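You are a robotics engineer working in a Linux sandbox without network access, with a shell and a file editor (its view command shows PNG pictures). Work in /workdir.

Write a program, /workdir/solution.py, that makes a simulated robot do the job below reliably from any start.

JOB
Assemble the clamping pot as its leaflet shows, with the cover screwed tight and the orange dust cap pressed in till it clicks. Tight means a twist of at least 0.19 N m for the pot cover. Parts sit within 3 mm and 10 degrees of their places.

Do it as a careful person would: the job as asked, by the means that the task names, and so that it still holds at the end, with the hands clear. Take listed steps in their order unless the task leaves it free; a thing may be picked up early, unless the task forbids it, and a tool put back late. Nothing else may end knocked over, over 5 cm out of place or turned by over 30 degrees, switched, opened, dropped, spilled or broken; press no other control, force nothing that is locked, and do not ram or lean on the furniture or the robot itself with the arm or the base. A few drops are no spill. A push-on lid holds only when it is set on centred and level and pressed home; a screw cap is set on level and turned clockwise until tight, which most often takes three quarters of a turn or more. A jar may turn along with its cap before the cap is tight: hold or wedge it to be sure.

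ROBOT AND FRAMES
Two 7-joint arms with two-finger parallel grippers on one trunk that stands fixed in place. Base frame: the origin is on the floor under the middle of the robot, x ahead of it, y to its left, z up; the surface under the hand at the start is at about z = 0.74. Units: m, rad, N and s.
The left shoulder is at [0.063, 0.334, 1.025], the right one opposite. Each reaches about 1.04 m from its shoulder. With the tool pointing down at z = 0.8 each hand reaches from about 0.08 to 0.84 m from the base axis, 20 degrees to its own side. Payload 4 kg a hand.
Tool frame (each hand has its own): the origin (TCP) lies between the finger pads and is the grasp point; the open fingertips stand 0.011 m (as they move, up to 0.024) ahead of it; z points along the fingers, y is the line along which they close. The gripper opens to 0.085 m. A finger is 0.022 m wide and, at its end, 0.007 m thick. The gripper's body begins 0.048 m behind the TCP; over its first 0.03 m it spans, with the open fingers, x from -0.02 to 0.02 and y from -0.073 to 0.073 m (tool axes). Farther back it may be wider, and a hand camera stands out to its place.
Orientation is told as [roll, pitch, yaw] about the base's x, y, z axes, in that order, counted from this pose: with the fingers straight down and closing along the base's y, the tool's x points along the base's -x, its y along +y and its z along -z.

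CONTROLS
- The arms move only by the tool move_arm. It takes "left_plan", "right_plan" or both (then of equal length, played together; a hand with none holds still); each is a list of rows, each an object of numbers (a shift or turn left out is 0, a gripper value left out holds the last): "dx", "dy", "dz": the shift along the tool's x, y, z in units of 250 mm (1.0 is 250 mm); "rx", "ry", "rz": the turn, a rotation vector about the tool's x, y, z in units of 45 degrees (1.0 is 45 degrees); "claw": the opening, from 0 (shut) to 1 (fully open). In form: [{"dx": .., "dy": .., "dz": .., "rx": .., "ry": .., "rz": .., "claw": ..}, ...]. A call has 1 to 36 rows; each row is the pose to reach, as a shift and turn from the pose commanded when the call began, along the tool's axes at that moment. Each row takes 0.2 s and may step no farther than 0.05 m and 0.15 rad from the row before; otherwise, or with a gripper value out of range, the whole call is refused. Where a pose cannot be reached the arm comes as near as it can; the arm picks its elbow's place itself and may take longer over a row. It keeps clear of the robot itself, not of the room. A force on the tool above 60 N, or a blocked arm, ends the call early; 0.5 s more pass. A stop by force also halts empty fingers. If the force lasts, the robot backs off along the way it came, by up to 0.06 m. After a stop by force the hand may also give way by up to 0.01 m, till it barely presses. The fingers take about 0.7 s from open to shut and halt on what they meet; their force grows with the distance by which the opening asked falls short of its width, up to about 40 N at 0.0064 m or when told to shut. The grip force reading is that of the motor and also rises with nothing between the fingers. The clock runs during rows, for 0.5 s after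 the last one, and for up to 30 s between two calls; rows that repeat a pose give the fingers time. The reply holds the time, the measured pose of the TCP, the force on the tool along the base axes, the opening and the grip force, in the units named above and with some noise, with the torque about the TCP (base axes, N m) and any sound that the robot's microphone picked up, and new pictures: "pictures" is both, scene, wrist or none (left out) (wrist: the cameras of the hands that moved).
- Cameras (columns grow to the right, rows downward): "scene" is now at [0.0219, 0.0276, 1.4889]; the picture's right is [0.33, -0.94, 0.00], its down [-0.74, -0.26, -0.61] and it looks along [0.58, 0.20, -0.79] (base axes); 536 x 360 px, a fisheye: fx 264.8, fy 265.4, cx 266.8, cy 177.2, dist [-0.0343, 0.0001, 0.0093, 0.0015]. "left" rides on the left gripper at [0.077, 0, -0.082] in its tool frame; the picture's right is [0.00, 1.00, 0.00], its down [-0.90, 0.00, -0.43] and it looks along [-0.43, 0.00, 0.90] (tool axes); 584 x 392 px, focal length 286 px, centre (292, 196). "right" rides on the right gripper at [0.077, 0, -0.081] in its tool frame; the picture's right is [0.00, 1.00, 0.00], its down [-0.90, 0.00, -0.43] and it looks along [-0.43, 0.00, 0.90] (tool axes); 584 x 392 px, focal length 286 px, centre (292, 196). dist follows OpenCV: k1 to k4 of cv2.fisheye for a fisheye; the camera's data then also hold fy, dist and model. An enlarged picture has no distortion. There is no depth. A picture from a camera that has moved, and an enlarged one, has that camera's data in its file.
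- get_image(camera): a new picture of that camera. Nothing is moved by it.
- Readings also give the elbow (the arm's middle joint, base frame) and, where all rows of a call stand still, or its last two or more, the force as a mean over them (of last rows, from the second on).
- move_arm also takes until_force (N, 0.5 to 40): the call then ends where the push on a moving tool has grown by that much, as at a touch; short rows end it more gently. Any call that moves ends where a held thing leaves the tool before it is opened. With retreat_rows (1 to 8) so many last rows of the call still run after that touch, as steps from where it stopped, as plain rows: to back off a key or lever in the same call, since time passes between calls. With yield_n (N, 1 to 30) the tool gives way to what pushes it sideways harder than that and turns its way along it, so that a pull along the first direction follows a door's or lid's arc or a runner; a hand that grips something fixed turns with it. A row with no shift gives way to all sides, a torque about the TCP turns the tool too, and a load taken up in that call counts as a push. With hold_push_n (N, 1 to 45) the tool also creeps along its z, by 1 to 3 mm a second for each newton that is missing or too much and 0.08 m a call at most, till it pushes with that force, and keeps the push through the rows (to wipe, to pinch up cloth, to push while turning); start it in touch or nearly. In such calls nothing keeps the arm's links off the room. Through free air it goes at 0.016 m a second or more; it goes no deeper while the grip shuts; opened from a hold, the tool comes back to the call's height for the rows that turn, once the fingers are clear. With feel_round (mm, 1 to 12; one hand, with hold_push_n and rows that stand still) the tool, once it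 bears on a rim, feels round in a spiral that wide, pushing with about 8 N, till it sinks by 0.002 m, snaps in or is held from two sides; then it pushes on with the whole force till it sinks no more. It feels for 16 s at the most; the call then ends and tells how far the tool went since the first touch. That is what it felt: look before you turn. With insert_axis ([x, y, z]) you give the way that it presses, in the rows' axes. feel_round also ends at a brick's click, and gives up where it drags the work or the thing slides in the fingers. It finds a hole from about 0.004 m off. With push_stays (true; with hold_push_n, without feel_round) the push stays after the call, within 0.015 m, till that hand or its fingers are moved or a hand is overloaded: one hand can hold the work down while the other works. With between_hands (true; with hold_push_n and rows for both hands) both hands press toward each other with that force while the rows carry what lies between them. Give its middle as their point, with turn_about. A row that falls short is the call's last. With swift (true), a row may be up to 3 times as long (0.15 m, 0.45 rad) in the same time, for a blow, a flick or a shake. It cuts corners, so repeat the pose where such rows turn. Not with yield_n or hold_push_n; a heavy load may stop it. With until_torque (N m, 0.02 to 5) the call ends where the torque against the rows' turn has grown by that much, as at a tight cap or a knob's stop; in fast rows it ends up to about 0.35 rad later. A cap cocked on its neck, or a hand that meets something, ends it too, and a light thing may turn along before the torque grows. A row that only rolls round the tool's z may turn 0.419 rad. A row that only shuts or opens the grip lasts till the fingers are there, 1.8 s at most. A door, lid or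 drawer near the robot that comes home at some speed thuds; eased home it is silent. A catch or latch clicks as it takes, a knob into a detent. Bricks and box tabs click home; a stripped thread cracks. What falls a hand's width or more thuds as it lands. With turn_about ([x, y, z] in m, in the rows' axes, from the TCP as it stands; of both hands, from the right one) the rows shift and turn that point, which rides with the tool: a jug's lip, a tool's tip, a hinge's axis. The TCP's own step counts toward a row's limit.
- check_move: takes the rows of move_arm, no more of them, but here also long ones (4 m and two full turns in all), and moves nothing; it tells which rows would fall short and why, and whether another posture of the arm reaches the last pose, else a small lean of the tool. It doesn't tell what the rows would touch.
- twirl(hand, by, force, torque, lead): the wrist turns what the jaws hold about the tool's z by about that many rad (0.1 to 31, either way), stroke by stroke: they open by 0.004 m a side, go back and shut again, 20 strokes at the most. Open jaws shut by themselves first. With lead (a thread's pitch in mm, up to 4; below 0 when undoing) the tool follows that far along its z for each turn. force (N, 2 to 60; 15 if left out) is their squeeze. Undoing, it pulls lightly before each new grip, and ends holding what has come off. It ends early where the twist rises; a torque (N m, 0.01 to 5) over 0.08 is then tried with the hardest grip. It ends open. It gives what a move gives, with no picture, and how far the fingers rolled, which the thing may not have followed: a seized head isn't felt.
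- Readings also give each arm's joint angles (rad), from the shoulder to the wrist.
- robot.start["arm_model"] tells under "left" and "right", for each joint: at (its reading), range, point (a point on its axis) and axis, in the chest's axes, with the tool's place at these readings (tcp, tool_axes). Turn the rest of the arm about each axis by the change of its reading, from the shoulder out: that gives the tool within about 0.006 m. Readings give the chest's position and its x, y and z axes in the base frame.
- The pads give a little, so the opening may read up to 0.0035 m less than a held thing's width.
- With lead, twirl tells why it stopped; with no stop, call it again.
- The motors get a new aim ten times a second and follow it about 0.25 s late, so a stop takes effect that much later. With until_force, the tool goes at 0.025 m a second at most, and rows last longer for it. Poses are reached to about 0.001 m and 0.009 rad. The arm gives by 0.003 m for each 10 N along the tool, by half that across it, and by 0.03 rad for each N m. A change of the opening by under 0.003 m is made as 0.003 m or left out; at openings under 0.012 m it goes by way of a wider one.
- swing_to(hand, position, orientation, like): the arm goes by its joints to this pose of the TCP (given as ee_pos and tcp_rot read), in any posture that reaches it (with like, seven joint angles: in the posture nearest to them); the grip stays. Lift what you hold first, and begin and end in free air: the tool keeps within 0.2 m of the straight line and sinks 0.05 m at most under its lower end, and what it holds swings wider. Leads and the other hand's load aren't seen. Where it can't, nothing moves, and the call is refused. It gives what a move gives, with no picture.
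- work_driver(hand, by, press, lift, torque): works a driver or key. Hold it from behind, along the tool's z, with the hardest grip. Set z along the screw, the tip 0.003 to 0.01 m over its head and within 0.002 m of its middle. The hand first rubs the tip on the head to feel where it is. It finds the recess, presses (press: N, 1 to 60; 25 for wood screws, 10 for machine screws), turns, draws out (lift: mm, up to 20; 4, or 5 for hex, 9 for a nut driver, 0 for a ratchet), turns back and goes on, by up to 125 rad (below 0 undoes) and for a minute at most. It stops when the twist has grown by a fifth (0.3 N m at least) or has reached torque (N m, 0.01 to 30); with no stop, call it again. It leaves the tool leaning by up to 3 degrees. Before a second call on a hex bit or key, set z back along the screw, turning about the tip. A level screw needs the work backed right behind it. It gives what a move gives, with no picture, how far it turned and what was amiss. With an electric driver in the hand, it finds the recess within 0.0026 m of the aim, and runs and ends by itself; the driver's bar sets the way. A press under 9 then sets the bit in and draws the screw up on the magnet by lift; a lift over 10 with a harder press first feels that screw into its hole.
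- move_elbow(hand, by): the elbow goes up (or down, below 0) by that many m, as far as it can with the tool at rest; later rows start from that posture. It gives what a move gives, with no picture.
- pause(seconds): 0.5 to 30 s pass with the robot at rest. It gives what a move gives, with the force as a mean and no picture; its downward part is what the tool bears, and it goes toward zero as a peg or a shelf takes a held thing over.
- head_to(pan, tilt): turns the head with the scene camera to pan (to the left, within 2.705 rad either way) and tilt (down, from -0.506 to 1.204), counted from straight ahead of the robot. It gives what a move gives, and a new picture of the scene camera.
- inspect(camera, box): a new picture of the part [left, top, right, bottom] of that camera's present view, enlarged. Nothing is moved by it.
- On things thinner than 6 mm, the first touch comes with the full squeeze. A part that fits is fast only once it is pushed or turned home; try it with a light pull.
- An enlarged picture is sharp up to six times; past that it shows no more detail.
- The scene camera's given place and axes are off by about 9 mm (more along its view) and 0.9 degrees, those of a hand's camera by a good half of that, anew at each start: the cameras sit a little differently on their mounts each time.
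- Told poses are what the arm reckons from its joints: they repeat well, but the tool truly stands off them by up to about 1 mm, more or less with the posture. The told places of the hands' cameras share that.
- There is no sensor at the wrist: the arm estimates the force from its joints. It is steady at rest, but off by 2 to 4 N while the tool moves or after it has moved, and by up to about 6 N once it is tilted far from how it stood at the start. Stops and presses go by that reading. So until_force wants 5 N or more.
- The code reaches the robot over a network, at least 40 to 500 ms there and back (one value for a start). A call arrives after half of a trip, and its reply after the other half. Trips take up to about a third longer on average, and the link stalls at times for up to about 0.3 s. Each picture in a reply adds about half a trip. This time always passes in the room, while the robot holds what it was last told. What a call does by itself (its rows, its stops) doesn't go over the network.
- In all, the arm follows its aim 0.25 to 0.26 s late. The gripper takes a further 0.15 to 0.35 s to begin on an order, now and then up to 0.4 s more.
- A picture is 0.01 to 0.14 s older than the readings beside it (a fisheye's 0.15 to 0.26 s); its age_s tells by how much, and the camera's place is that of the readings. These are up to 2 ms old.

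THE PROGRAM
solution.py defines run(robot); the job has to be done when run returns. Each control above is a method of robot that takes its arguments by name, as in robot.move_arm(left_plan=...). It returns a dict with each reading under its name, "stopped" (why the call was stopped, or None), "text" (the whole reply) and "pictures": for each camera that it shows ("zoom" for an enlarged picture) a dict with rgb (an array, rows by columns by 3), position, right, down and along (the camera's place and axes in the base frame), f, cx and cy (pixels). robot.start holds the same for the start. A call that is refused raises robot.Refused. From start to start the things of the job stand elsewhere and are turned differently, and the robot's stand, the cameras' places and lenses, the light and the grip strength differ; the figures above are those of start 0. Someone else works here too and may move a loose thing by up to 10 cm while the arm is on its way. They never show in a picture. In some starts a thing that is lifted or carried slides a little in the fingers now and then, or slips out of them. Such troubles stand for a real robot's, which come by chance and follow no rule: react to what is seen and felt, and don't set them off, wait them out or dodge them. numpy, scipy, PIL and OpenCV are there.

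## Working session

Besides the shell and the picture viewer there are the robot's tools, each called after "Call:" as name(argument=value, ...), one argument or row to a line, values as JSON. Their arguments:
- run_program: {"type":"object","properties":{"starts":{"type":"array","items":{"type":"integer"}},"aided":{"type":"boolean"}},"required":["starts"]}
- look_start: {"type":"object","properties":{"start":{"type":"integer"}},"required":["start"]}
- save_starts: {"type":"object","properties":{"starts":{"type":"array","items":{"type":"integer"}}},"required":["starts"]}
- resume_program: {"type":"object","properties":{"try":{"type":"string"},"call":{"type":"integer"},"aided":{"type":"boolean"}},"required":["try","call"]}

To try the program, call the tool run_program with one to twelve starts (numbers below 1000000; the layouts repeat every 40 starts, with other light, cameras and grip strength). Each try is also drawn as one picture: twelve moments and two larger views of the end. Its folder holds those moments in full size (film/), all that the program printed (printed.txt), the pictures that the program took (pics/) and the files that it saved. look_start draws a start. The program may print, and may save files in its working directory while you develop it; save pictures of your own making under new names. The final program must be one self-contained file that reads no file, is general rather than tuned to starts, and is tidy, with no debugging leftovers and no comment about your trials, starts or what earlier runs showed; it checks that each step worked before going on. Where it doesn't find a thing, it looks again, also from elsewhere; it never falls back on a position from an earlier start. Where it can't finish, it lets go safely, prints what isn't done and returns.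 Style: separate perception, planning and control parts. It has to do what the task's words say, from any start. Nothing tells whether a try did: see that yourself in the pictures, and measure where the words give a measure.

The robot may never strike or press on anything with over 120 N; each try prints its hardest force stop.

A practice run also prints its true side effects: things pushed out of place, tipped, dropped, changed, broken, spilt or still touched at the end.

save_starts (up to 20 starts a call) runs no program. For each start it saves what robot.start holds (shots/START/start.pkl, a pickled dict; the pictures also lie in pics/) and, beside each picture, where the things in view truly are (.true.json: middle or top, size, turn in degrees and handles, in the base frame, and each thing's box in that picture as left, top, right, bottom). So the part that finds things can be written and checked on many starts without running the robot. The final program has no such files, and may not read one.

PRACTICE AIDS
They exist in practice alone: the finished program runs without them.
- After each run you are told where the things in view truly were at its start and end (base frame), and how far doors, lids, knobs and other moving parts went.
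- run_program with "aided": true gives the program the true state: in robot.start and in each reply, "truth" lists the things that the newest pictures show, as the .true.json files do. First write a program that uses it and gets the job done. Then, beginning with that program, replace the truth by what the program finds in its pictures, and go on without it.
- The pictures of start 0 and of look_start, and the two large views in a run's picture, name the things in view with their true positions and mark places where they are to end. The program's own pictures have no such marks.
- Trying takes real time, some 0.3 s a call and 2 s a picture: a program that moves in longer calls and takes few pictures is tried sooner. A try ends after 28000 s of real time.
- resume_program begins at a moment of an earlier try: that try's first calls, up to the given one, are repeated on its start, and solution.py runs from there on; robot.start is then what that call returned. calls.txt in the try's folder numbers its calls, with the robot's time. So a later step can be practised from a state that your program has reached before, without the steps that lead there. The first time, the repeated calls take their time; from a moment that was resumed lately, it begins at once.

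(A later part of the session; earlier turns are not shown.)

```bash
cd /workdir && ls && cat build.sh && wc -l src/* dev/* && cat src/00_header.py dev/imports.py src/10_geometry.py src/15_kit.py
```

```text
build.sh
cal_r0.pkl
dev
dist.py
fit1.py
fitlib.py
lib2.py
lib_explore.py
logm.py
mont.py
pics
runs
shots
solution.py
src
start0
v
#!/bin/bash
cd /workdir
{ cat src/00_header.py dev/imports.py; for f in src/[1-9]*.py; do [ $f = src/10_geometry.py ] && printf '\n' || printf '\n\n'; cat $f; done; [ "$1" = final ] || cat dev/wrap.py; } > solution.py
python -c "import ast;ast.parse(open('/workdir/solution.py').read())" && wc -l solution.py
     7 src/00_header.py
   102 src/10_geometry.py
   182 src/15_kit.py
   234 src/20_vision.py
   298 src/25_finding.py
   336 src/30_planning.py
   127 src/40_control.py
   370 src/50_job.py
    77 dev/arm0.py
    30 dev/base.py
   118 dev/cal.pkl
    42 dev/collect.py
     4 dev/data.py
     8 dev/imports.py
     5 dev/show.py
    42 dev/t_find.py
    28 dev/t_plan.py
    74 dev/wrap.py
  2084 total
"""Assembles the clamping pot: four springs, piston, cage, three balls, cover and dust cap.

The head camera finds the kit's board. Each hand's camera is then calibrated on the pot's
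base, finds the parts, measures each one just before it is gripped and again in the fingers,
and checks it once it is in place. Grips and ways are planned against a model of the bench.
"""

from contextlib import suppress
from functools import cache, cached_property
from itertools import product
from typing import NamedTuple

import cv2
import numpy as np
from scipy.spatial.transform import Rotation
# ======================================================================================
# Geometry
# ======================================================================================

UP = np.array([0.0, 0.0, 1.0])
POINTING_DOWN = np.diag([-1.0, 1.0, -1.0])


def turn(vector):
    """Rotation matrix of a rotation vector."""
    return cv2.Rodrigues(np.array(vector, float))[0]


def wrap(angle, period=2 * np.pi):
    return (angle + period / 2) % period - period / 2


def unit(vector):
    return np.asarray(vector, float) / (np.linalg.norm(vector, axis=-1, keepdims=True) + 1e-12)


def heading(angle):
    return np.array([np.cos(angle), np.sin(angle), 0.0])


def bearing(vector):
    return float(np.arctan2(vector[1], vector[0]))


def gap(a, b):
    """Distance of two points as seen from above."""
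    return float(np.hypot(a[0] - b[0], a[1] - b[1]))


def cross(a, b):
    return np.array([a[1] * b[2] - a[2] * b[1], a[2] * b[0] - a[0] * b[2], a[0] * b[1] - a[1] * b[0]])


def arc_between(a, b):
    """Rotation vector of the shortest turn from direction a to direction b."""
    across = cross(a, b)
    return unit(across) * np.arctan2(np.linalg.norm(across), np.dot(a, b))


def angle_between(axes, other):
    """Angle of the turn from one set of axes to another."""
    return float(np.arccos(min(1.0, max(-1.0, (np.sum(axes * other) - 1) / 2))))


def attitude(yaw, pitch=0.0):
    """Tool axes; the camera looks towards `yaw`, and a positive pitch lifts its side."""
    return turn([0, 0, yaw]) @ turn([0, pitch, 0]) @ POINTING_DOWN


def lean_and_yaw(axes):
    """Splits tool axes into a lean from the vertical (rotation vector) and a yaw."""
    lean = arc_between(-UP, axes[:, 2])
    return lean, bearing((turn(-lean) @ axes @ POINTING_DOWN)[:, 0])


class Pose:
    """A rigid placement: origin p and axes R."""

    def __init__(self, p=(0.0, 0.0, 0.0), R=None):
        self.p = np.array(p, float)
        self.R = np.eye(3) if R is None else np.array(R, float)

    def __matmul__(self, other):
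        return Pose(self.p + self.R @ other.p, self.R @ other.R)

    def inverse(self):
        return Pose(-self.R.T @ self.p, self.R.T)

    def apply(self, points):
        return np.asarray(points, float) @ self.R.T + self.p

    def local(self, points):
        return (np.asarray(points, float) - self.p) @ self.R

    def shifted(self, by):
        return Pose(self.p + by, self.R)

    def raised(self, by):
        return self.shifted(UP * by)

    def at_height(self, z):
        return self.raised(z - self.p[2])

    @property
    def axis(self):
        return self.R[:, 2]

    @property
    def yaw(self):
        return bearing(self.R[:, 0])

    @property
    def tilt(self):
        """Angle between the z axis and the vertical, whichever way it points."""
        return float(np.arccos(min(1.0, abs(self.R[2, 2]))))


# ======================================================================================
# The kit: shapes and measures
# ======================================================================================

MM = 0.001
TABLE_TOP = 0.740
BOARD_TOP = TABLE_TOP + 8 * MM
LEAFLET_WIDTH, LEAFLET_HEIGHT = 0.43, 0.265


class Prism(NamedTuple):
    """An upright box with rounded corners; with no half sides it is a cylinder."""

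    low: float
    high: float
    radius: float = 0.0
    half: tuple = (0.0, 0.0)
    at: tuple = (0.0, 0.0)
    yaw: float = 0.0

    def aside(self, points):
        """Signed distance of points from the prism as seen from above."""
        x, y = points[..., 0] - self.at[0], points[..., 1] - self.at[1]
        cos, sin = np.cos(self.yaw), np.sin(self.yaw)
        u, v = abs(cos * x + sin * y) - self.half[0], abs(cos * y - sin * x) - self.half[1]
        outside = np.hypot(np.maximum(u, 0), np.maximum(v, 0))
        return outside + np.minimum(np.maximum(u, v), 0) - self.radius

    def holds(self, points, depth):
        z = points[..., 2]
        return (self.aside(points) < -depth) & (z > self.low + depth) & (z < self.high - depth)

    def placed(self, pose):
        """An upright prism round this one, once it is moved to the pose (exact if that is level)."""
        ends = pose.apply([[*self.at, self.low], [*self.at, self.high]])
        sag = self.radius * np.sin(pose.tilt)
        heights = ends[:, 2].min() - sag, ends[:, 2].max() + sag
        middle = tuple(ends[:, :2].mean(0))
        if pose.tilt < 0.01:
            return Prism(*heights, self.radius, self.half, middle, self.yaw + pose.yaw)
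        rounding = self.radius * np.cos(pose.tilt)
        half = gap(*ends) / 2, self.radius - rounding
        return Prism(*heights, rounding, half, middle, bearing(pose.axis))


def cylinder(radius, low, high, at=(0, 0)):
    """A cylinder from measures in mm."""
    return Prism(low * MM, high * MM, radius * MM, at=(at[0] * MM, at[1] * MM))


def box(half, low, high, at=(0, 0)):
    """A box from measures in mm."""
    return Prism(low * MM, high * MM, 0.0, (half[0] * MM, half[1] * MM), (at[0] * MM, at[1] * MM))


def circle(radius, z, at=(0, 0)):
    """Points and tangents along a circular edge, from measures in mm."""
    angles = np.linspace(0, 2 * np.pi, 24 + int(1.4 * radius), endpoint=False)
    outward = np.stack([np.cos(angles), np.sin(angles), 0 * angles], axis=1)
    return np.stack([(radius * outward + [*at, z]) * MM, np.cross(UP, outward)])


def rectangle(half, z, at=(0, 0), per_side=16):
    """Points and tangents along the edges of a level rectangle, from measures in mm."""
    corners = np.array([(1, 1, 0), (-1, 1, 0), (-1, -1, 0), (1, -1, 0)]) * [*half, 0] + [*at, z]
    sides = [np.linspace(corners[k - 1], corners[k], per_side, endpoint=False) * MM for k in range(4)]
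    return np.hstack([np.stack([side, unit(np.gradient(side, axis=0))]) for side in sides])


class Shape:
    """A solid body, the hollows in it, and the sharp edges that a camera can find on it."""

    def __init__(self, body, edges, hollows=()):
        self.body, self.edges, self.hollows = body, np.hstack(edges), hollows

    def edges_from(self, eye, up):
        return self.edges

    def outline(self, pose, eye):
        """Points and tangents of the edges that can be seen from `eye`, in the shape's axes."""
        eye = pose.local(eye)
        edges = self.edges_from(eye, UP @ pose.R)
        steps = np.array([1, 2, 4, 7, 10, 14, 19, 25, 35]) * MM
        sight = edges[0] + steps[:, None, None] * unit(eye - edges[0])
        hidden = np.any([prism.holds(sight, 0.15 * MM) for prism in self.body], axis=(0, 1))
        return edges[:, ~hidden]


class Part(Shape):
    """A loose, round part. Its origin is its middle and its z axis is its axis.

    `grip` is its width where it is held (mm). `tips` gives the heights (mm) at which the
    fingertips may stand on it, each with a cost for how poorly they then hold.
    """

    def __init__(self, name, body, edges, grip, tips, hollows=()):
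        super().__init__(body, edges, hollows)
        self.name, self.grip, self.tips = name, grip * MM, tips
        self.radius = max(prism.radius for prism in body)
        self.half_height = max(prism.high for prism in body)
        self.small = self.radius < 10 * MM
        rims = [circle(prism.radius / MM, z / MM)[0] for prism in body for z in (prism.low, prism.high)]
        self.surface = np.vstack(rims)

    def stance(self, axes):
        """The height of the middle over a level support, for the part turned like this."""
        return -float((self.surface @ axes[2]).min())


class Ball(Part):
    """A mirror ball. Its edges are its contour and the image of the horizon on it."""

    def edges_from(self, eye, up):
        sight = unit(eye)
        ring = self.edges[0] / self.radius
        contour = ring @ turn(arc_between(UP, sight)).T
        horizon = unit(sight + ring @ turn(arc_between(UP, up)).T - 0.15 * up)
        loops = [np.stack([loop, np.roll(loop, 1, 0) - np.roll(loop, -1, 0)]) for loop in (contour, horizon)]
        return np.hstack(loops) * self.radius

    def outline(self, pose, eye):
        return self.edges_from(pose.local(eye), UP @ pose.R)


CORNERS = np.array([(1, 1), (-1, 1), (-1, -1), (1, -1)])
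SPRING_POCKETS = 15 * CORNERS
BALL_POCKETS = [20.1 * heading(k * 2 * np.pi / 3)[:2] for k in range(3)]
PINS = 44 * CORNERS[1::2]
RACKS = [((17, 87.5), (45, 212.5)), ((13, 65), (-5, 215)), ((20, 20), (-85, -150))]

# The base and the board share their origin: the middle of the base's underside.
BASE = Shape(
    body=[box((55, 55), 0, 11.5), cylinder(33, 11, 21), cylinder(31.4, 11, 22), cylinder(7.5, 22, 46.5),
          cylinder(6, 22, 48)],
    edges=[rectangle((55, 55), 0.3), rectangle((55.1, 55.1), 11.2), circle(31.4, 22.2), circle(6, 48),
           *(circle(7, 21.9, at) for at in SPRING_POCKETS), *(circle(3, 11.4, at) for at in PINS)],
    hollows=[cylinder(7, 13, 22, at) for at in SPRING_POCKETS],
)
BOARD_SLAB = box((149, 339), -8, 0, (-30, 0))
BOARD = Shape(
    body=[BOARD_SLAB, *(box(half, 0, 12, at) for half, at in RACKS)],
    edges=[rectangle(half, 11.9, at) for half, at in RACKS],
    hollows=[*(cylinder(7, 4, 12, (45, 145 + 45 * k)) for k in range(4)),
             *(cylinder(6, 8, 12, (-5, 170 + 45 * k)) for k in range(3)), cylinder(10.6, 4, 12, (-85, -150))],
)

SPRING = Part(
    "spring", [cylinder(6, -11, 11)],
    [circle(5.95, 9.5), circle(5.95, -9.5), circle(5.2, 11), circle(5.2, -11)],
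    grip=12, tips={2.5: 0, 4.5: 1.5, 6.5: 4},
)
PISTON = Part(
    "piston", [cylinder(28.3, -8.5, 2.4), cylinder(11.2, 2, 7.5), cylinder(10.2, 2, 8.5)],
    [circle(28.35, 2.5), circle(8.25, 8.5), circle(10.25, 8.6), circle(11.3, 3)],
    grip=56, tips={-6: 0, -4: 1.2, -2.5: 3},
)
CAGE = Part(
    "cage", [cylinder(28.8, -5.5, 4.9), cylinder(28.3, -5.5, 5.5)],
    [circle(28.4, 5.5), circle(11.9, 5.5), *(circle(6.8, 5.5, at) for at in BALL_POCKETS)],
    grip=58, tips={-3: 0, -0.5: 1.2, 1.5: 3}, hollows=[cylinder(6.8, -1.5, 5.5, at) for at in BALL_POCKETS],
)
BALL = Ball("ball", [cylinder(6, -6, 6)], [circle(6, 0)], grip=12, tips={-3: 0, -1.2: 1.5, 1.4: 6, 2.4: 8})
COVER = Part(
    "cover", [cylinder(38, -35, 19), cylinder(36, -35, 21), cylinder(24.9, 21, 35)],
    [circle(10.2, 35.2), circle(24.9, 35.2), circle(36.1, 21.2), circle(38.1, 18.8)],
    grip=51.5, tips={23.5: 0, 26: 1.5},
)
CAP = Part(
    "dust cap", [cylinder(10, -11.5, 11.5), cylinder(11, -1, 10.5), cylinder(15, -3.5, -0.5)],
    [circle(10, 12), circle(11, 10.5), circle(15, -0.4), circle(15.15, -2.8)],
    grip=22, tips={2: 0, 4: 1.5},
)

# Where the middles of the parts belong (m): in the base's axes, the balls in the cage's.
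SPRING_SEATS = [Pose(np.r_[at, 24] * MM) for at in SPRING_POCKETS]
PISTON_SEAT = Pose([0, 0, 43.5 * MM])
CAGE_SEAT = Pose([0, 0, 51.5 * MM])
BALL_SEATS = [Pose(np.r_[at, 4.5] * MM) for at in BALL_POCKETS]
COVER_SET_ON = Pose([0, 0, 52 * MM])
COVER_SEAT = Pose([0, 0, 47 * MM])
CAP_SEAT = Pose([0, 0, 85.5 * MM])
THREAD_PITCH_MM = 1.5
```

```bash
cd /workdir && cat src/20_vision.py
```

```text
# ======================================================================================
# Perception: pictures, and fitting shapes to them
# ======================================================================================


class View:
    """One picture and the camera that took it."""

    def __init__(self, picture):
        axes = np.array([picture["right"], picture["down"], picture["along"]]).T
        self.camera = Pose(picture["position"], Rotation.from_matrix(axes).as_matrix())
        self.focal = np.array([picture["f"], picture.get("fy", picture["f"])])
        self.middle = np.array([picture["cx"], picture["cy"]]) - 0.5
        self.fisheye = picture.get("dist") if picture.get("model") == "fisheye" else None
        self.rgb = cv2.GaussianBlur(picture["rgb"].astype(np.float32), (0, 0), 0.7)
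        self.size = np.array(self.rgb.shape[1::-1])

    def pixels(self, seen):
        """Pixels of points given in the camera's own axes."""
        flat = seen[..., :2] / np.maximum(seen[..., 2:], 1e-3)
        if self.fisheye is not None:
            spread = np.linalg.norm(flat, axis=-1, keepdims=True) + 1e-9
            angle = np.arctan(spread)
            flat = flat / spread * angle * np.polyval([*self.fisheye[::-1], 1], angle**2)
        return flat * self.focal + self.middle

    def project(self, points):
        return self.pixels(self.camera.local(points))

    def scale(self, point):
        """Pixels per metre at a point."""
        return self.focal[0] / max(self.camera.local(point)[2], 0.01)

    def contains(self, pixels, margin=0.0):
        return np.all((pixels > margin) & (pixels < self.size - 1 - margin), axis=-1)

    def shows(self, point, radius):
        """Whether a round thing lies wholly in the picture."""
        return bool(self.contains(self.project(point), radius * self.scale(point)))

    @cached_property
    def yellow(self):
        return has_colour(self.rgb, YELLOW).astype(np.uint8)

    def silhouette(self, points, margin):
        """A mask of the convex hull of some points, grown by a margin."""
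        hull = cv2.convexHull(np.round(self.project(points)).astype(np.int32))
        mask = cv2.fillConvexPoly(np.zeros(self.size[::-1], np.uint8), hull, 1)
        return cv2.polylines(mask, [hull], True, 1, 1 + int(2 * margin * self.scale(points[0])))

    def along_ray(self, point, z):
        """The point at height z that is seen at the same pixel."""
        ray = point - self.camera.p
        return self.camera.p + ray * (z - self.camera.p[2]) / ray[2]

    def ground_point(self, pixel, z):
        flat = (np.asarray(pixel) - self.middle) / self.focal
        return self.along_ray(self.camera.apply([*flat, 1.0]), z)


def sample(image, pixels):
    return cv2.remap(image, pixels.astype(np.float32), None, cv2.INTER_LINEAR, None, cv2.BORDER_REPLICATE)


def tints(rgb):
    """How much redder, and how much bluer, than green the pixels are (log ratios)."""
    red, green, blue = np.moveaxis(np.log(rgb + 10), -1, 0)
    return red - green, blue - green


def has_colour(rgb, colour):
    (least_red, most_red), (least_blue, most_blue) = colour
    red, blue = tints(rgb)
    return (red > least_red) & (red < most_red) & (blue > least_blue) & (blue < most_blue)


YELLOW = (-0.08, 0.42), (-9, -0.42)
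BRASS = (-0.1, 0.42), (-9, -0.1)
ORANGE = (0.45, 1.0), (-0.7, -0.1)
BLUE = (-9, -0.12), (0.14, 9)
GREY = (-0.15, 0.15), (-0.14, 0.16)


class TopView:
    """A view redrawn as a map of a level plane, with x to the right and y downward."""

    def __init__(self, view, z, step, bounds=None):
        if bounds is None:
            corners = [view.ground_point(view.size * (corner + 1) / 2, z)[:2] for corner in CORNERS]
            corners = np.clip(corners, view.camera.p[:2] - 0.45, view.camera.p[:2] + 0.45)
            bounds = corners.min(0), corners.max(0)
        x, y = np.meshgrid(*(np.arange(low, high, step) for low, high in zip(*bounds)))
        self.step, self.points = step, np.stack([x, y, np.full_like(x, z)], axis=-1)
        pixels = view.project(self.points)
        self.valid = view.contains(pixels)
        self.rgb = sample(view.rgb, pixels)

    def read(self, image, points):
        """The values of a map at these places."""
        return sample(image.astype(np.float32), (points[..., :2] - self.points[0, 0, :2]) / self.step)

    def spots(self, radius):
        """Offsets (m, as complex numbers) of the pixels round a place."""
        reach = int(radius / self.step) + 2
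        line = np.arange(-reach, reach + 1) * self.step
        return line + 1j * line[:, None]

    def mean(self, image, inner, outer):
        """For each place, the mean of a map between two distances from it."""
        distance = abs(self.spots(outer))
        band = (distance >= inner) & (distance <= outer)
        return cv2.filter2D(image.astype(np.float32), -1, band / band.sum())

    def ring_likeness(self, radii, blur):
        """For each place, how much of circles with these radii lies on edges (0 to 1)."""
        tones = cv2.GaussianBlur(self.rgb, (0, 0), 0.8)
        slope = cv2.Sobel(tones, -1, 1, 0) + 1j * cv2.Sobel(tones, -1, 0, 1)
        field = (slope**2).sum(-1) * self.valid
        size = cv2.GaussianBlur(abs(field), (0, 0), blur / self.step) + 40.0**2
        spots = self.spots(max(radii))
        band = sum(np.exp(-((abs(spots) - radius) / self.step) ** 2) for radius in radii)
        rings = band / band.sum() * np.exp(2j * np.angle(spots))
        return sum(
            cv2.filter2D(cv2.GaussianBlur(part(field), (0, 0), blur / self.step) / size, -1, part(rings))
            for part in (np.real, np.imag)
        )

    def peaks(self, score, least, spacing, most=6):
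        """The highest places of a score, best first, no two closer than `spacing`."""
        score, found = np.where(self.valid, score, 0).astype(np.float32), []
        while len(found) < most and score.max() > least:
            row, column = np.unravel_index(score.argmax(), score.shape)
            found.append(self.points[row, column])
            cv2.circle(score, (int(column), int(row)), int(spacing / self.step), 0, -1)
        return found


class Match(NamedTuple):
    """Edge points of a shape, and where a view shows them."""

    view: View
    points: np.ndarray
    pixels: np.ndarray
    normals: np.ndarray
    expected: int

    def misses(self, seen):
        """Distances (m) of the points from their edges, for a pose in the camera's axes."""
        points = seen.apply(self.points)
        across = ((self.view.pixels(points) - self.pixels) * self.normals).sum(1)
        return across * points[:, 2] / self.view.focal[0]


def match_edges(view, shape, pose, reach):
    """Looks for an edge within `reach` of each visible edge point of the shape."""
    points, tangents = shape.outline(pose, view.camera.p)
    shown = view.contains(view.project(pose.apply(points)), 3)
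    points, tangents = points[shown], tangents[shown]
    if not len(points):
        return Match(view, points, np.zeros((0, 2)), np.zeros((0, 2)), 0)
    pixels = view.project(pose.apply(points))
    along = unit(view.project(pose.apply(points + 1e-4 * tangents)) - pixels)
    normals = along @ [[0, 1], [-1, 0]]
    reach = max(reach * view.scale(pose.p), 1.5)
    offsets = np.arange(-reach - 1, reach + 1.01, 0.5)
    lines = pixels[:, None] + offsets[:, None] * normals[:, None]
    profile = np.mean([sample(view.rgb, lines + k * along[:, None]) for k in (-1.5, 0, 1.5)], axis=0)
    steep = np.linalg.norm(profile[:, 2:] - profile[:, :-2], axis=2)
    before, here, after, offsets = steep[:, :-2], steep[:, 1:-1], steep[:, 2:], offsets[2:-2]
    merit = np.sqrt(here) * ((here >= before) & (here >= after) & (here > 2.5))
    best = np.arange(len(points)), np.argmax(merit * np.exp(-0.5 * (offsets / reach) ** 2), axis=1)
    bend = np.minimum(before[best] - 2 * here[best] + after[best], -1e-6)
    shift = offsets[best[1]] + 0.25 * (before[best] - after[best]) / bend
    found = merit[best] > 0
    return Match(view, points[found], (pixels + shift[:, None] * normals)[found], normals[found], len(points))


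def match_hull(view, shape, pose, reach):
    """Compares how far a shape, and the yellow within `reach` of it, extend in each direction."""
    points, normals = shape.edges[0], circle(8, 0)[1, :, :2]
    pixels = view.project(pose.apply(points))
    margin = reach + 2 / view.scale(pose.p)
    blob = cv2.findNonZero(view.yellow & view.silhouette(pose.apply(points), margin))
    if blob is None:
        return Match(view, points[:0], normals[:0], normals[:0], len(normals))
    hull = cv2.convexHull(blob)[:, 0]
    farthest = np.argmax(pixels @ normals.T, axis=0)
    seen = hull[np.argmax(hull @ normals.T, axis=0)]
    beyond = ((seen - pixels[farthest]) * normals).sum(1) / view.scale(pose.p)
    found = (beyond < reach + 0.7 / view.scale(pose.p)) & (beyond > -2 * reach) & view.contains(seen, 1)
    return Match(view, points[farthest][found], seen[found], normals[found], len(normals))


def match(view, shape, pose, reach):
    return (match_hull if shape is SPRING else match_edges)(view, shape, pose, reach)


def solve(misses, values, spread, tolerance, rounds=3):
    """Robust least squares; each value is drawn towards zero as its `spread` allows."""
    for _ in range(rounds):
        now = misses(values)
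        slopes = np.array([misses(values + 1e-6 * step) - now for step in np.eye(len(values))]) / 1e-6
        weighted = slopes * 0.1 / (tolerance**2 + now**2) / (1 + (now / tolerance / 2) ** 2)
        pull = 1 / np.square(spread)
        values = values - np.linalg.solve(weighted @ slopes.T + np.diag(pull), weighted @ now + pull * values)
    return values


def fit_pose(views, shape, guess, spread, reach, axes=np.eye(3)):
    """Moves a shape from a guessed pose until its edges lie on those in the views.

    `spread` tells how unsure the guess is, along and about the given axes. Returns the
    pose and the share of its edges that the worst view confirms.
    """

    def moved(values):
        return Pose(guess.p + axes @ values[:3], turn(axes @ values[3:]) @ guess.R)

    def misses(values):
        pose = moved(values)
        return np.concatenate([found.misses(found.view.camera.inverse() @ pose) for found in matches])

    values = np.zeros(6)
    for within in np.geomspace(reach, 0.5 * MM, 7):
        matches = [match(view, shape, moved(values), within) for view in views]
        values = solve(misses, values, np.add(spread, 1e-6), within / 3, rounds=2)
    return moved(values), min(agreement(view, shape, moved(values)) for view in views)


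def agreement(view, shape, pose):
    """The share of a shape's edges that the view shows where they should be."""
    found = match(view, shape, pose, 0.5 * MM)
    tolerance = (0.4 if shape is SPRING else 0.2) * MM + 0.5 / view.scale(pose.p)
    return np.sum(abs(found.misses(view.camera.inverse() @ pose)) < tolerance) / max(found.expected, 30)
```

```bash
cd /workdir && cat src/25_finding.py
```

```text
# ======================================================================================
# Perception: finding the board and the parts
# ======================================================================================


def find_board(view):
    """The rough pose of the base, from the blue board in a picture of the head camera."""
    top = TopView(view, BOARD_TOP, 4 * MM, bounds=((0.1, -1.0), (1.3, 1.0)))
    blue = (has_colour(top.rgb, BLUE) & top.valid).astype(np.uint8)
    outline = largest_patch(top, cv2.morphologyEx(blue, cv2.MORPH_OPEN, np.ones((3, 3))))
    if outline is None:
        return None
    middle, sides, degrees = cv2.minAreaRect(outline)
    if not np.allclose(sorted(sides), 2 * np.array(BOARD_SLAB.half), atol=0.04):
        return None
    axes = turn(UP * wrap(np.radians(degrees + 90 * (sides[0] > sides[1])), np.pi))
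    return Pose([*middle, BOARD_TOP] - axes @ [*BOARD_SLAB.at, 0], axes)


def find_leaflet(view, base):
    """Steps that cover the leaflet, which leans back behind the board, in the base's axes."""
    top = TopView(view, TABLE_TOP, 4 * MM, bounds=(base.p[:2] + (0.08, -0.6), base.p[:2] + (0.3, 0.3)))
    paper = (has_colour(top.rgb, GREY) & top.valid & (top.rgb.min(-1) > 110)).astype(np.uint8)
    outline = largest_patch(top, cv2.morphologyEx(paper, cv2.MORPH_CLOSE, np.ones((5, 5))))
    if outline is None or np.ptp(outline[:, 1]) < 0.15:
        return []
    foremost = [(outline[outline[:, 1] == y, 0].min(), y, 0.0) for y in np.unique(outline[:, 1])]
    front = base.local(foremost)

    def on_line(yaw):
        beyond = front @ heading(yaw)
        return front[abs(beyond - np.median(beyond)) < 5 * MM]

    yaw = max(np.arange(-0.6, 0.6, 0.02), key=lambda yaw: len(on_line(yaw)))
    foot = on_line(yaw) @ turn(UP * yaw)
    half = 0.05, LEAFLET_WIDTH - np.ptp(foot[:, 1]) / 2
    middle = np.array([foot[:, 0].mean() + half[0], foot[:, 1].min() + np.ptp(foot[:, 1]) / 2, 0])
    return [
        Prism(0.0, LEAFLET_HEIGHT * (k + 1) / 5, 0.0, half, (turn(UP * yaw) @ (middle + [0.024 * k, 0, 0]))[:2], yaw)
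        for k in range(5)
    ]


def largest_patch(top, mask):
    """The outline (x, y) of the largest patch of a mask, or None."""
    outlines = cv2.findContours(mask, cv2.RETR_EXTERNAL, cv2.CHAIN_APPROX_NONE)[0]
    if not outlines:
        return None
    columns, rows = max(outlines, key=cv2.contourArea)[:, 0].T
    return top.points[rows, columns, :2].astype(np.float32)


def find_base(view, rough):
    """The pose of the base as one close view shows it, or None."""
    top = TopView(view, BOARD_TOP + 22 * MM, MM)
    score = top.ring_likeness([32 * MM], 1.2 * MM) * top.mean(has_colour(top.rgb, GREY), 35 * MM, 50 * MM)
    fits = [
        fit_pose([view], BASE, Pose(point, rough.R).at_height(BOARD_TOP), [5 * MM, 5 * MM, 0.01, 0.015, 0.015, 0.05],
                 4 * MM)
        for point in top.peaks(score, 0.25, 0.03, most=2)
    ]
    pose, quality = max(fits, key=lambda fit: fit[1], default=(None, 0))
    return pose if quality > 0.4 else None


def calibrate(views, poses):
    """Finds how a hand's camera sits askew on its mount, from views of the base taken all round.

    `poses` are the poses of the base that the single views show. Returns the correction of
    the camera, the pose of the base, and the share of its edges that the views then confirm.
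    """
    guess = Pose(np.mean([pose.p for pose in poses], axis=0), turn(UP * poses[0].yaw)).at_height(BOARD_TOP)
    spread = [5 * MM, 5 * MM, 0.01, 0.01, 0.01, 0.01, 0.03, 0.03, 0.1]

    def unpack(values):
        return Pose(values[:3], turn(values[3:6])), guess @ Pose([*values[6:8], 0], turn(UP * values[8]))

    def misses(values):
        skew, base = unpack(values)
        return np.concatenate([found.misses((found.view.camera @ skew).inverse() @ base) for found in matches])

    values = np.zeros(9)
    for reach, tolerance in [(0.5, 20), (0.5, 2), (2, 0.7), (1, 0.3), (0.5, 0.2)]:
        matches = [match(view, BASE, pose, reach * MM) for view, pose in zip(views, poses)]
        values = solve(misses, values, spread, tolerance * MM)
        skew, base = unpack(values)
        if tolerance < 10:
            poses = [view.camera @ (view.camera @ skew).inverse() @ base for view in views]
    return skew, base, np.mean([agreement(view, BASE, pose) for view, pose in zip(views, poses)])


class Sighting:
    """A part, and where it was last seen or put."""

    def __init__(self, part, pose, quality=1.0):
        self.part, self.pose, self.quality = part, pose, quality

    def solids(self):
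        return [prism.placed(self.pose) for prism in self.part.body]

    @property
    def lies(self):
        return self.part is SPRING and self.pose.tilt > np.pi / 4


class Bench:
    """What is known about the work place: its fixed things, the loose parts and the fitted ones."""

    def __init__(self, base, walls):
        self.base, self.walls = base, walls
        self.loose, self.fitted = [], []

    def with_moved(self, seen, there):
        """The bench as it would be with one loose part elsewhere."""
        bench = Bench(self.base, self.walls)
        bench.loose, bench.fitted = [other for other in self.loose if other is not seen] + [there], self.fitted
        return bench

    def solids(self, without=None):
        fixed = [prism.placed(self.base) for prism in BOARD.body + BASE.body + self.walls]
        return fixed + [prism for seen in self.loose + self.fitted if seen is not without for prism in seen.solids()]

    def support(self, points, part):
        """The height of the surface that would bear a part with its middle over these points."""
        discs = [seen for seen in self.loose + self.fitted if not seen.part.small and seen.part is not part]
        bearers = [(BOARD, self.base), (BASE, self.base)] + [(seen.part, seen.pose) for seen in discs if part.small]
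        level = np.full(np.shape(points)[:-1], TABLE_TOP)
        for shape, pose in bearers:
            tops = [np.where(solid.aside(points) < 0, solid.high, 0) for solid in placed(shape.body, pose)]
            surface = np.max(tops, axis=0)
            for hollow in placed(shape.hollows, pose) if part.small else []:
                surface = np.where(hollow.aside(points) < -3.5 * MM, hollow.low, surface)
            level = np.maximum(level, surface)
        return level

    def resting(self, view, point, part, axes=np.eye(3), above=0.0):
        """The pose of a part at rest whose middle, or a point `above` it, is seen at `point`."""
        levels = np.arange(TABLE_TOP + 0.1, TABLE_TOP - 2 * MM, -MM)
        ray = np.array([view.along_ray(point, z) for z in levels + part.stance(axes) + above])
        first = np.argmax(self.support(ray, part) > levels - 0.5 * MM)
        return Pose(ray[first] - UP * above, axes)

    def update(self, view, level=BOARD_TOP):
        """Replaces what was known about the loose parts in a view by what it shows."""
        self.loose = [seen for seen in self.loose if not view.shows(seen.pose.p, seen.part.radius + 0.012)]
        fresh = []
        for finder in (find_discs, find_springs, find_balls):
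            for seen in finder(view, self, level):
                if not any(same_thing(view, seen, other) for other in self.fitted + fresh):
                    self.loose = [other for other in self.loose if not same_thing(view, seen, other)] + [seen]
                    fresh.append(seen)
        return fresh


def placed(prisms, pose):
    return [prism.placed(pose) for prism in prisms]


def same_thing(view, seen, other):
    apart = gap(view.along_ray(seen.pose.p, other.pose.p[2]), other.pose.p)
    return (seen.part is other.part or not (seen.part.small or other.part.small)) and apart < 1.4 * seen.part.radius


# For each disc: the height of its face, the circles on it, its colour and where that shows (mm).
DISC_LOOKS = {
    CAGE: (5.5, [28.4, 12], BRASS, (13, 27)),
    PISTON: (2.5, [28.4], GREY, (13, 26)),
    COVER: (35, [25, 10.2], GREY, (12, 23)),
    CAP: (0, [15], ORANGE, (0, 12)),
}


def find_discs(view, bench, level):
    """Finds the cage, the piston, the cover and the dust cap by their round edges."""
    found = []
    for part, (face, radii, colour, band) in DISC_LOOKS.items():
        top = TopView(view, level + part.half_height + face * MM, 0.8 * MM)
        tinted = top.mean(has_colour(top.rgb, colour), *np.multiply(band, MM)) > (0.15 if part is CAGE else 0.7)
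        score = top.ring_likeness(np.multiply(radii, MM), 1.5 * MM) * tinted
        for point in top.peaks(score, 0.2, part.radius, most=3):
            axes = cage_axes(top, point) if part is CAGE else np.eye(3)
            guess = Pose(point - UP * face * MM, axes)
            fits = [fit_pose([view], part, guess, [6 * MM, 6 * MM, 8 * MM, tilt, tilt, 0.1], 4 * MM) for tilt in (0, 0.15)]
            pose, quality = max(fits, key=lambda fit: fit[1] - 0.3 * fit[0].tilt)
            if quality > 0.6 and view.shows(pose.p, part.radius / 2):
                found.append(Sighting(part, pose, quality))
    return sorted(found, key=lambda seen: -seen.quality)


def cage_axes(top, middle):
    """How the cage with its middle here is turned, by where its three pockets are."""
    pockets = top.ring_likeness([6.8 * MM], MM)
    turns = [turn(UP * yaw) for yaw in np.arange(0, 2 * np.pi / 3, 0.04)]
    places = np.array([[middle + axes @ seat.p for seat in BALL_SEATS] for axes in turns])
    return turns[np.argmax(top.read(pockets, places).sum(1))]


SPRING_ATTITUDES = [np.eye(3)] + [turn(np.pi / 2 * heading(yaw)) for yaw in np.arange(0, np.pi, np.pi / 12)]


def find_springs(view, bench, level):
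    """Finds the springs, standing or lying, by the shape of the yellow patches."""
    _, labels = cv2.connectedComponents(view.yellow)
    cut_off = np.r_[labels[0], labels[-1], labels[:, 0], labels[:, -1]]
    yellow = view.yellow & ~np.isin(labels, cut_off)
    for seen in bench.loose + bench.fitted:
        if seen.part is CAGE:
            yellow[view.silhouette(seen.pose.apply(CAGE.surface), MM) > 0] = 0
    found = []
    for _ in range(10):
        _, labels, stats, middles = cv2.connectedComponentsWithStats(yellow)
        if len(stats) < 2:
            break
        patch = 1 + np.argmax(stats[1:, cv2.CC_STAT_AREA])
        point = view.ground_point(middles[patch], level + 0.01)
        if stats[patch, cv2.CC_STAT_AREA] < (6 * MM * view.scale(point)) ** 2:
            break
        guesses = [slide_spring(view, bench, yellow, bench.resting(view, point, SPRING, axes)) for axes in SPRING_ATTITUDES]
        guess, overlap = max(guesses, key=lambda pair: pair[1])
        pose, quality = fit_pose([view], SPRING, guess, [3 * MM, 3 * MM, MM, 0.03, 0.03, 0.2], 1.5 * MM)
        if overlap + quality > 0.6:
            found.append(Sighting(SPRING, pose, quality))
            yellow[view.silhouette(pose.apply(SPRING.surface), MM) > 0] = 0
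        else:
            yellow[labels == patch] = 0
    return found


def slide_spring(view, bench, yellow, pose):
    """Slides a spring's silhouette to where it best covers the yellow; returns pose and overlap."""
    body, halo = (view.silhouette(pose.apply(SPRING.surface), margin) for margin in (0, 2 * MM))
    bore = np.logical_and(*(view.silhouette(pose.apply(circle(3.5, z)[0]), 0) for z in (-11, 11)))
    middle, reach = tuple(np.round(view.project(pose.p))), int(0.016 * view.scale(pose.p))
    pattern = cv2.getRectSubPix(np.float32(2.0 * body - halo - 2.0 * bore), (2 * reach + 1,) * 2, middle)
    window = cv2.getRectSubPix(np.float32(yellow), (4 * reach + 1,) * 2, middle)
    _, overlap, _, corner = cv2.minMaxLoc(cv2.matchTemplate(window, pattern, cv2.TM_CCORR))
    point = view.ground_point(view.project(pose.p) + corner - reach, pose.p[2])
    return bench.resting(view, point, SPRING, pose.R), overlap / max(np.sum(pattern > 0), 1)


def find_balls(view, bench, level):
    """Finds the balls: a glint in the middle of a grey, round patch."""
    top = TopView(view, level + BALL.radius, 0.5 * MM)
    whiteness = top.rgb.min(-1)
    glint = top.mean(whiteness, 0, 1.1 * MM)
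    around = cv2.dilate(glint, np.uint8(abs(abs(top.spots(4 * MM)) - 3.9 * MM) < 0.3 * MM))
    rounded = cv2.dilate(top.ring_likeness([4.6 * MM, 6 * MM], 0.5 * MM), np.ones((7, 7))) > 0.33
    grey = (top.mean(has_colour(top.rgb, GREY), 1.5 * MM, 3.2 * MM) > 0.85) & (glint > 120)
    pins = bench.base.apply(np.c_[PINS, [11.4, 11.4]] * MM)
    found = []
    for point in top.peaks((glint - around) / (glint + 30) * rounded * grey, 0.17, 8 * MM):
        if all(gap(view.along_ray(point, pin[2]), pin) > 4 * MM for pin in pins):
            guess = bench.resting(view, point, BALL)
            pose, quality = fit_pose([view], BALL, guess, [2 * MM, 2 * MM, 0, 0, 0, 0], 1.5 * MM)
            if quality > 0.35:
                found.append(Sighting(BALL, bench.resting(view, pose.p, BALL), quality))
    return found


def measure(from_above, close_up, bench, seen):
    """Refines a sighting from two directions. A part that is all but level on its support is made so."""
    part, views = seen.part, [from_above, close_up]
    tilt = 0.0 if part is BALL else 0.15
    pose, _ = fit_pose(views, part, seen.pose, [3 * MM, 3 * MM, 4 * MM, tilt, tilt, 0.1], 2.5 * MM)
    axis = -pose.axis if pose.axis[2] < 0 else pose.axis
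    level = unit(axis * [1, 1, 0]) if seen.lies else UP
    flat = Pose(pose.p, turn(arc_between(axis, level)) @ pose.R)
    flat = flat.at_height(float(bench.support(pose.p, part)) + part.stance(flat.R))
    if np.linalg.norm(axis - level) < (0.12 if part.small else 0.07) and abs(flat.p[2] - pose.p[2]) < 3 * MM:
        pose, _ = fit_pose(views, part, flat, [2 * MM, 2 * MM, 0, 0, 0, 0.1], MM)
    near, quality = fit_pose([close_up], part, pose, [MM, MM, 0, 0, 0, 0], MM)
    return Sighting(part, Pose((pose.p + near.p) / 2, pose.R), quality)


def measure_in_hand(view, part, tool, held):
    """Where a part sits in the fingers, given where it was gripped; also returns the fit's quality."""
    still = [MM, 0.3 * MM, 0.1 * MM, 0, 0, 0]
    pose, quality = fit_pose([view], part, tool @ held, still, 1.5 * MM, tool.R)
    if quality < 0.75 or np.linalg.norm(tool.local(pose.p) - held.p) > 1.2 * MM:
        slid = [2.5 * MM, 0.3 * MM, 4 * MM, 0, 0.0 if part is BALL else 0.15, 0]
        for x, z in [(0, 0), (0, 4), (3, 0), (-3, 0), (0, 8), (6, 0), (-6, 0)]:
            guess = tool @ held.shifted([x * MM, 0, z * MM])
            other, better = fit_pose([view], part, guess, slid, 3 * MM, tool.R)
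            if better > quality + 0.1:
                pose, quality = other, better
    return tool.inverse() @ pose, quality


def between_pads(held):
    """A pose in the tool's axes as the closing pads leave it: centred and square between them."""
    square = turn(arc_between(held.axis, unit(held.axis * [1, 0, 1])))
    return Pose(held.p * [1, 0, 1], square @ held.R)


def sits_in(seen, seat):
    """Whether a part seen from above is in a seat."""
    askew = abs(wrap(seen.pose.yaw - seat.yaw, 2 * np.pi / 3)) if seen.part is CAGE else 0.0
    return gap(seen.pose.p, seat.p) < 2.6 * MM and seen.pose.tilt < 0.12 and askew < 0.14
```

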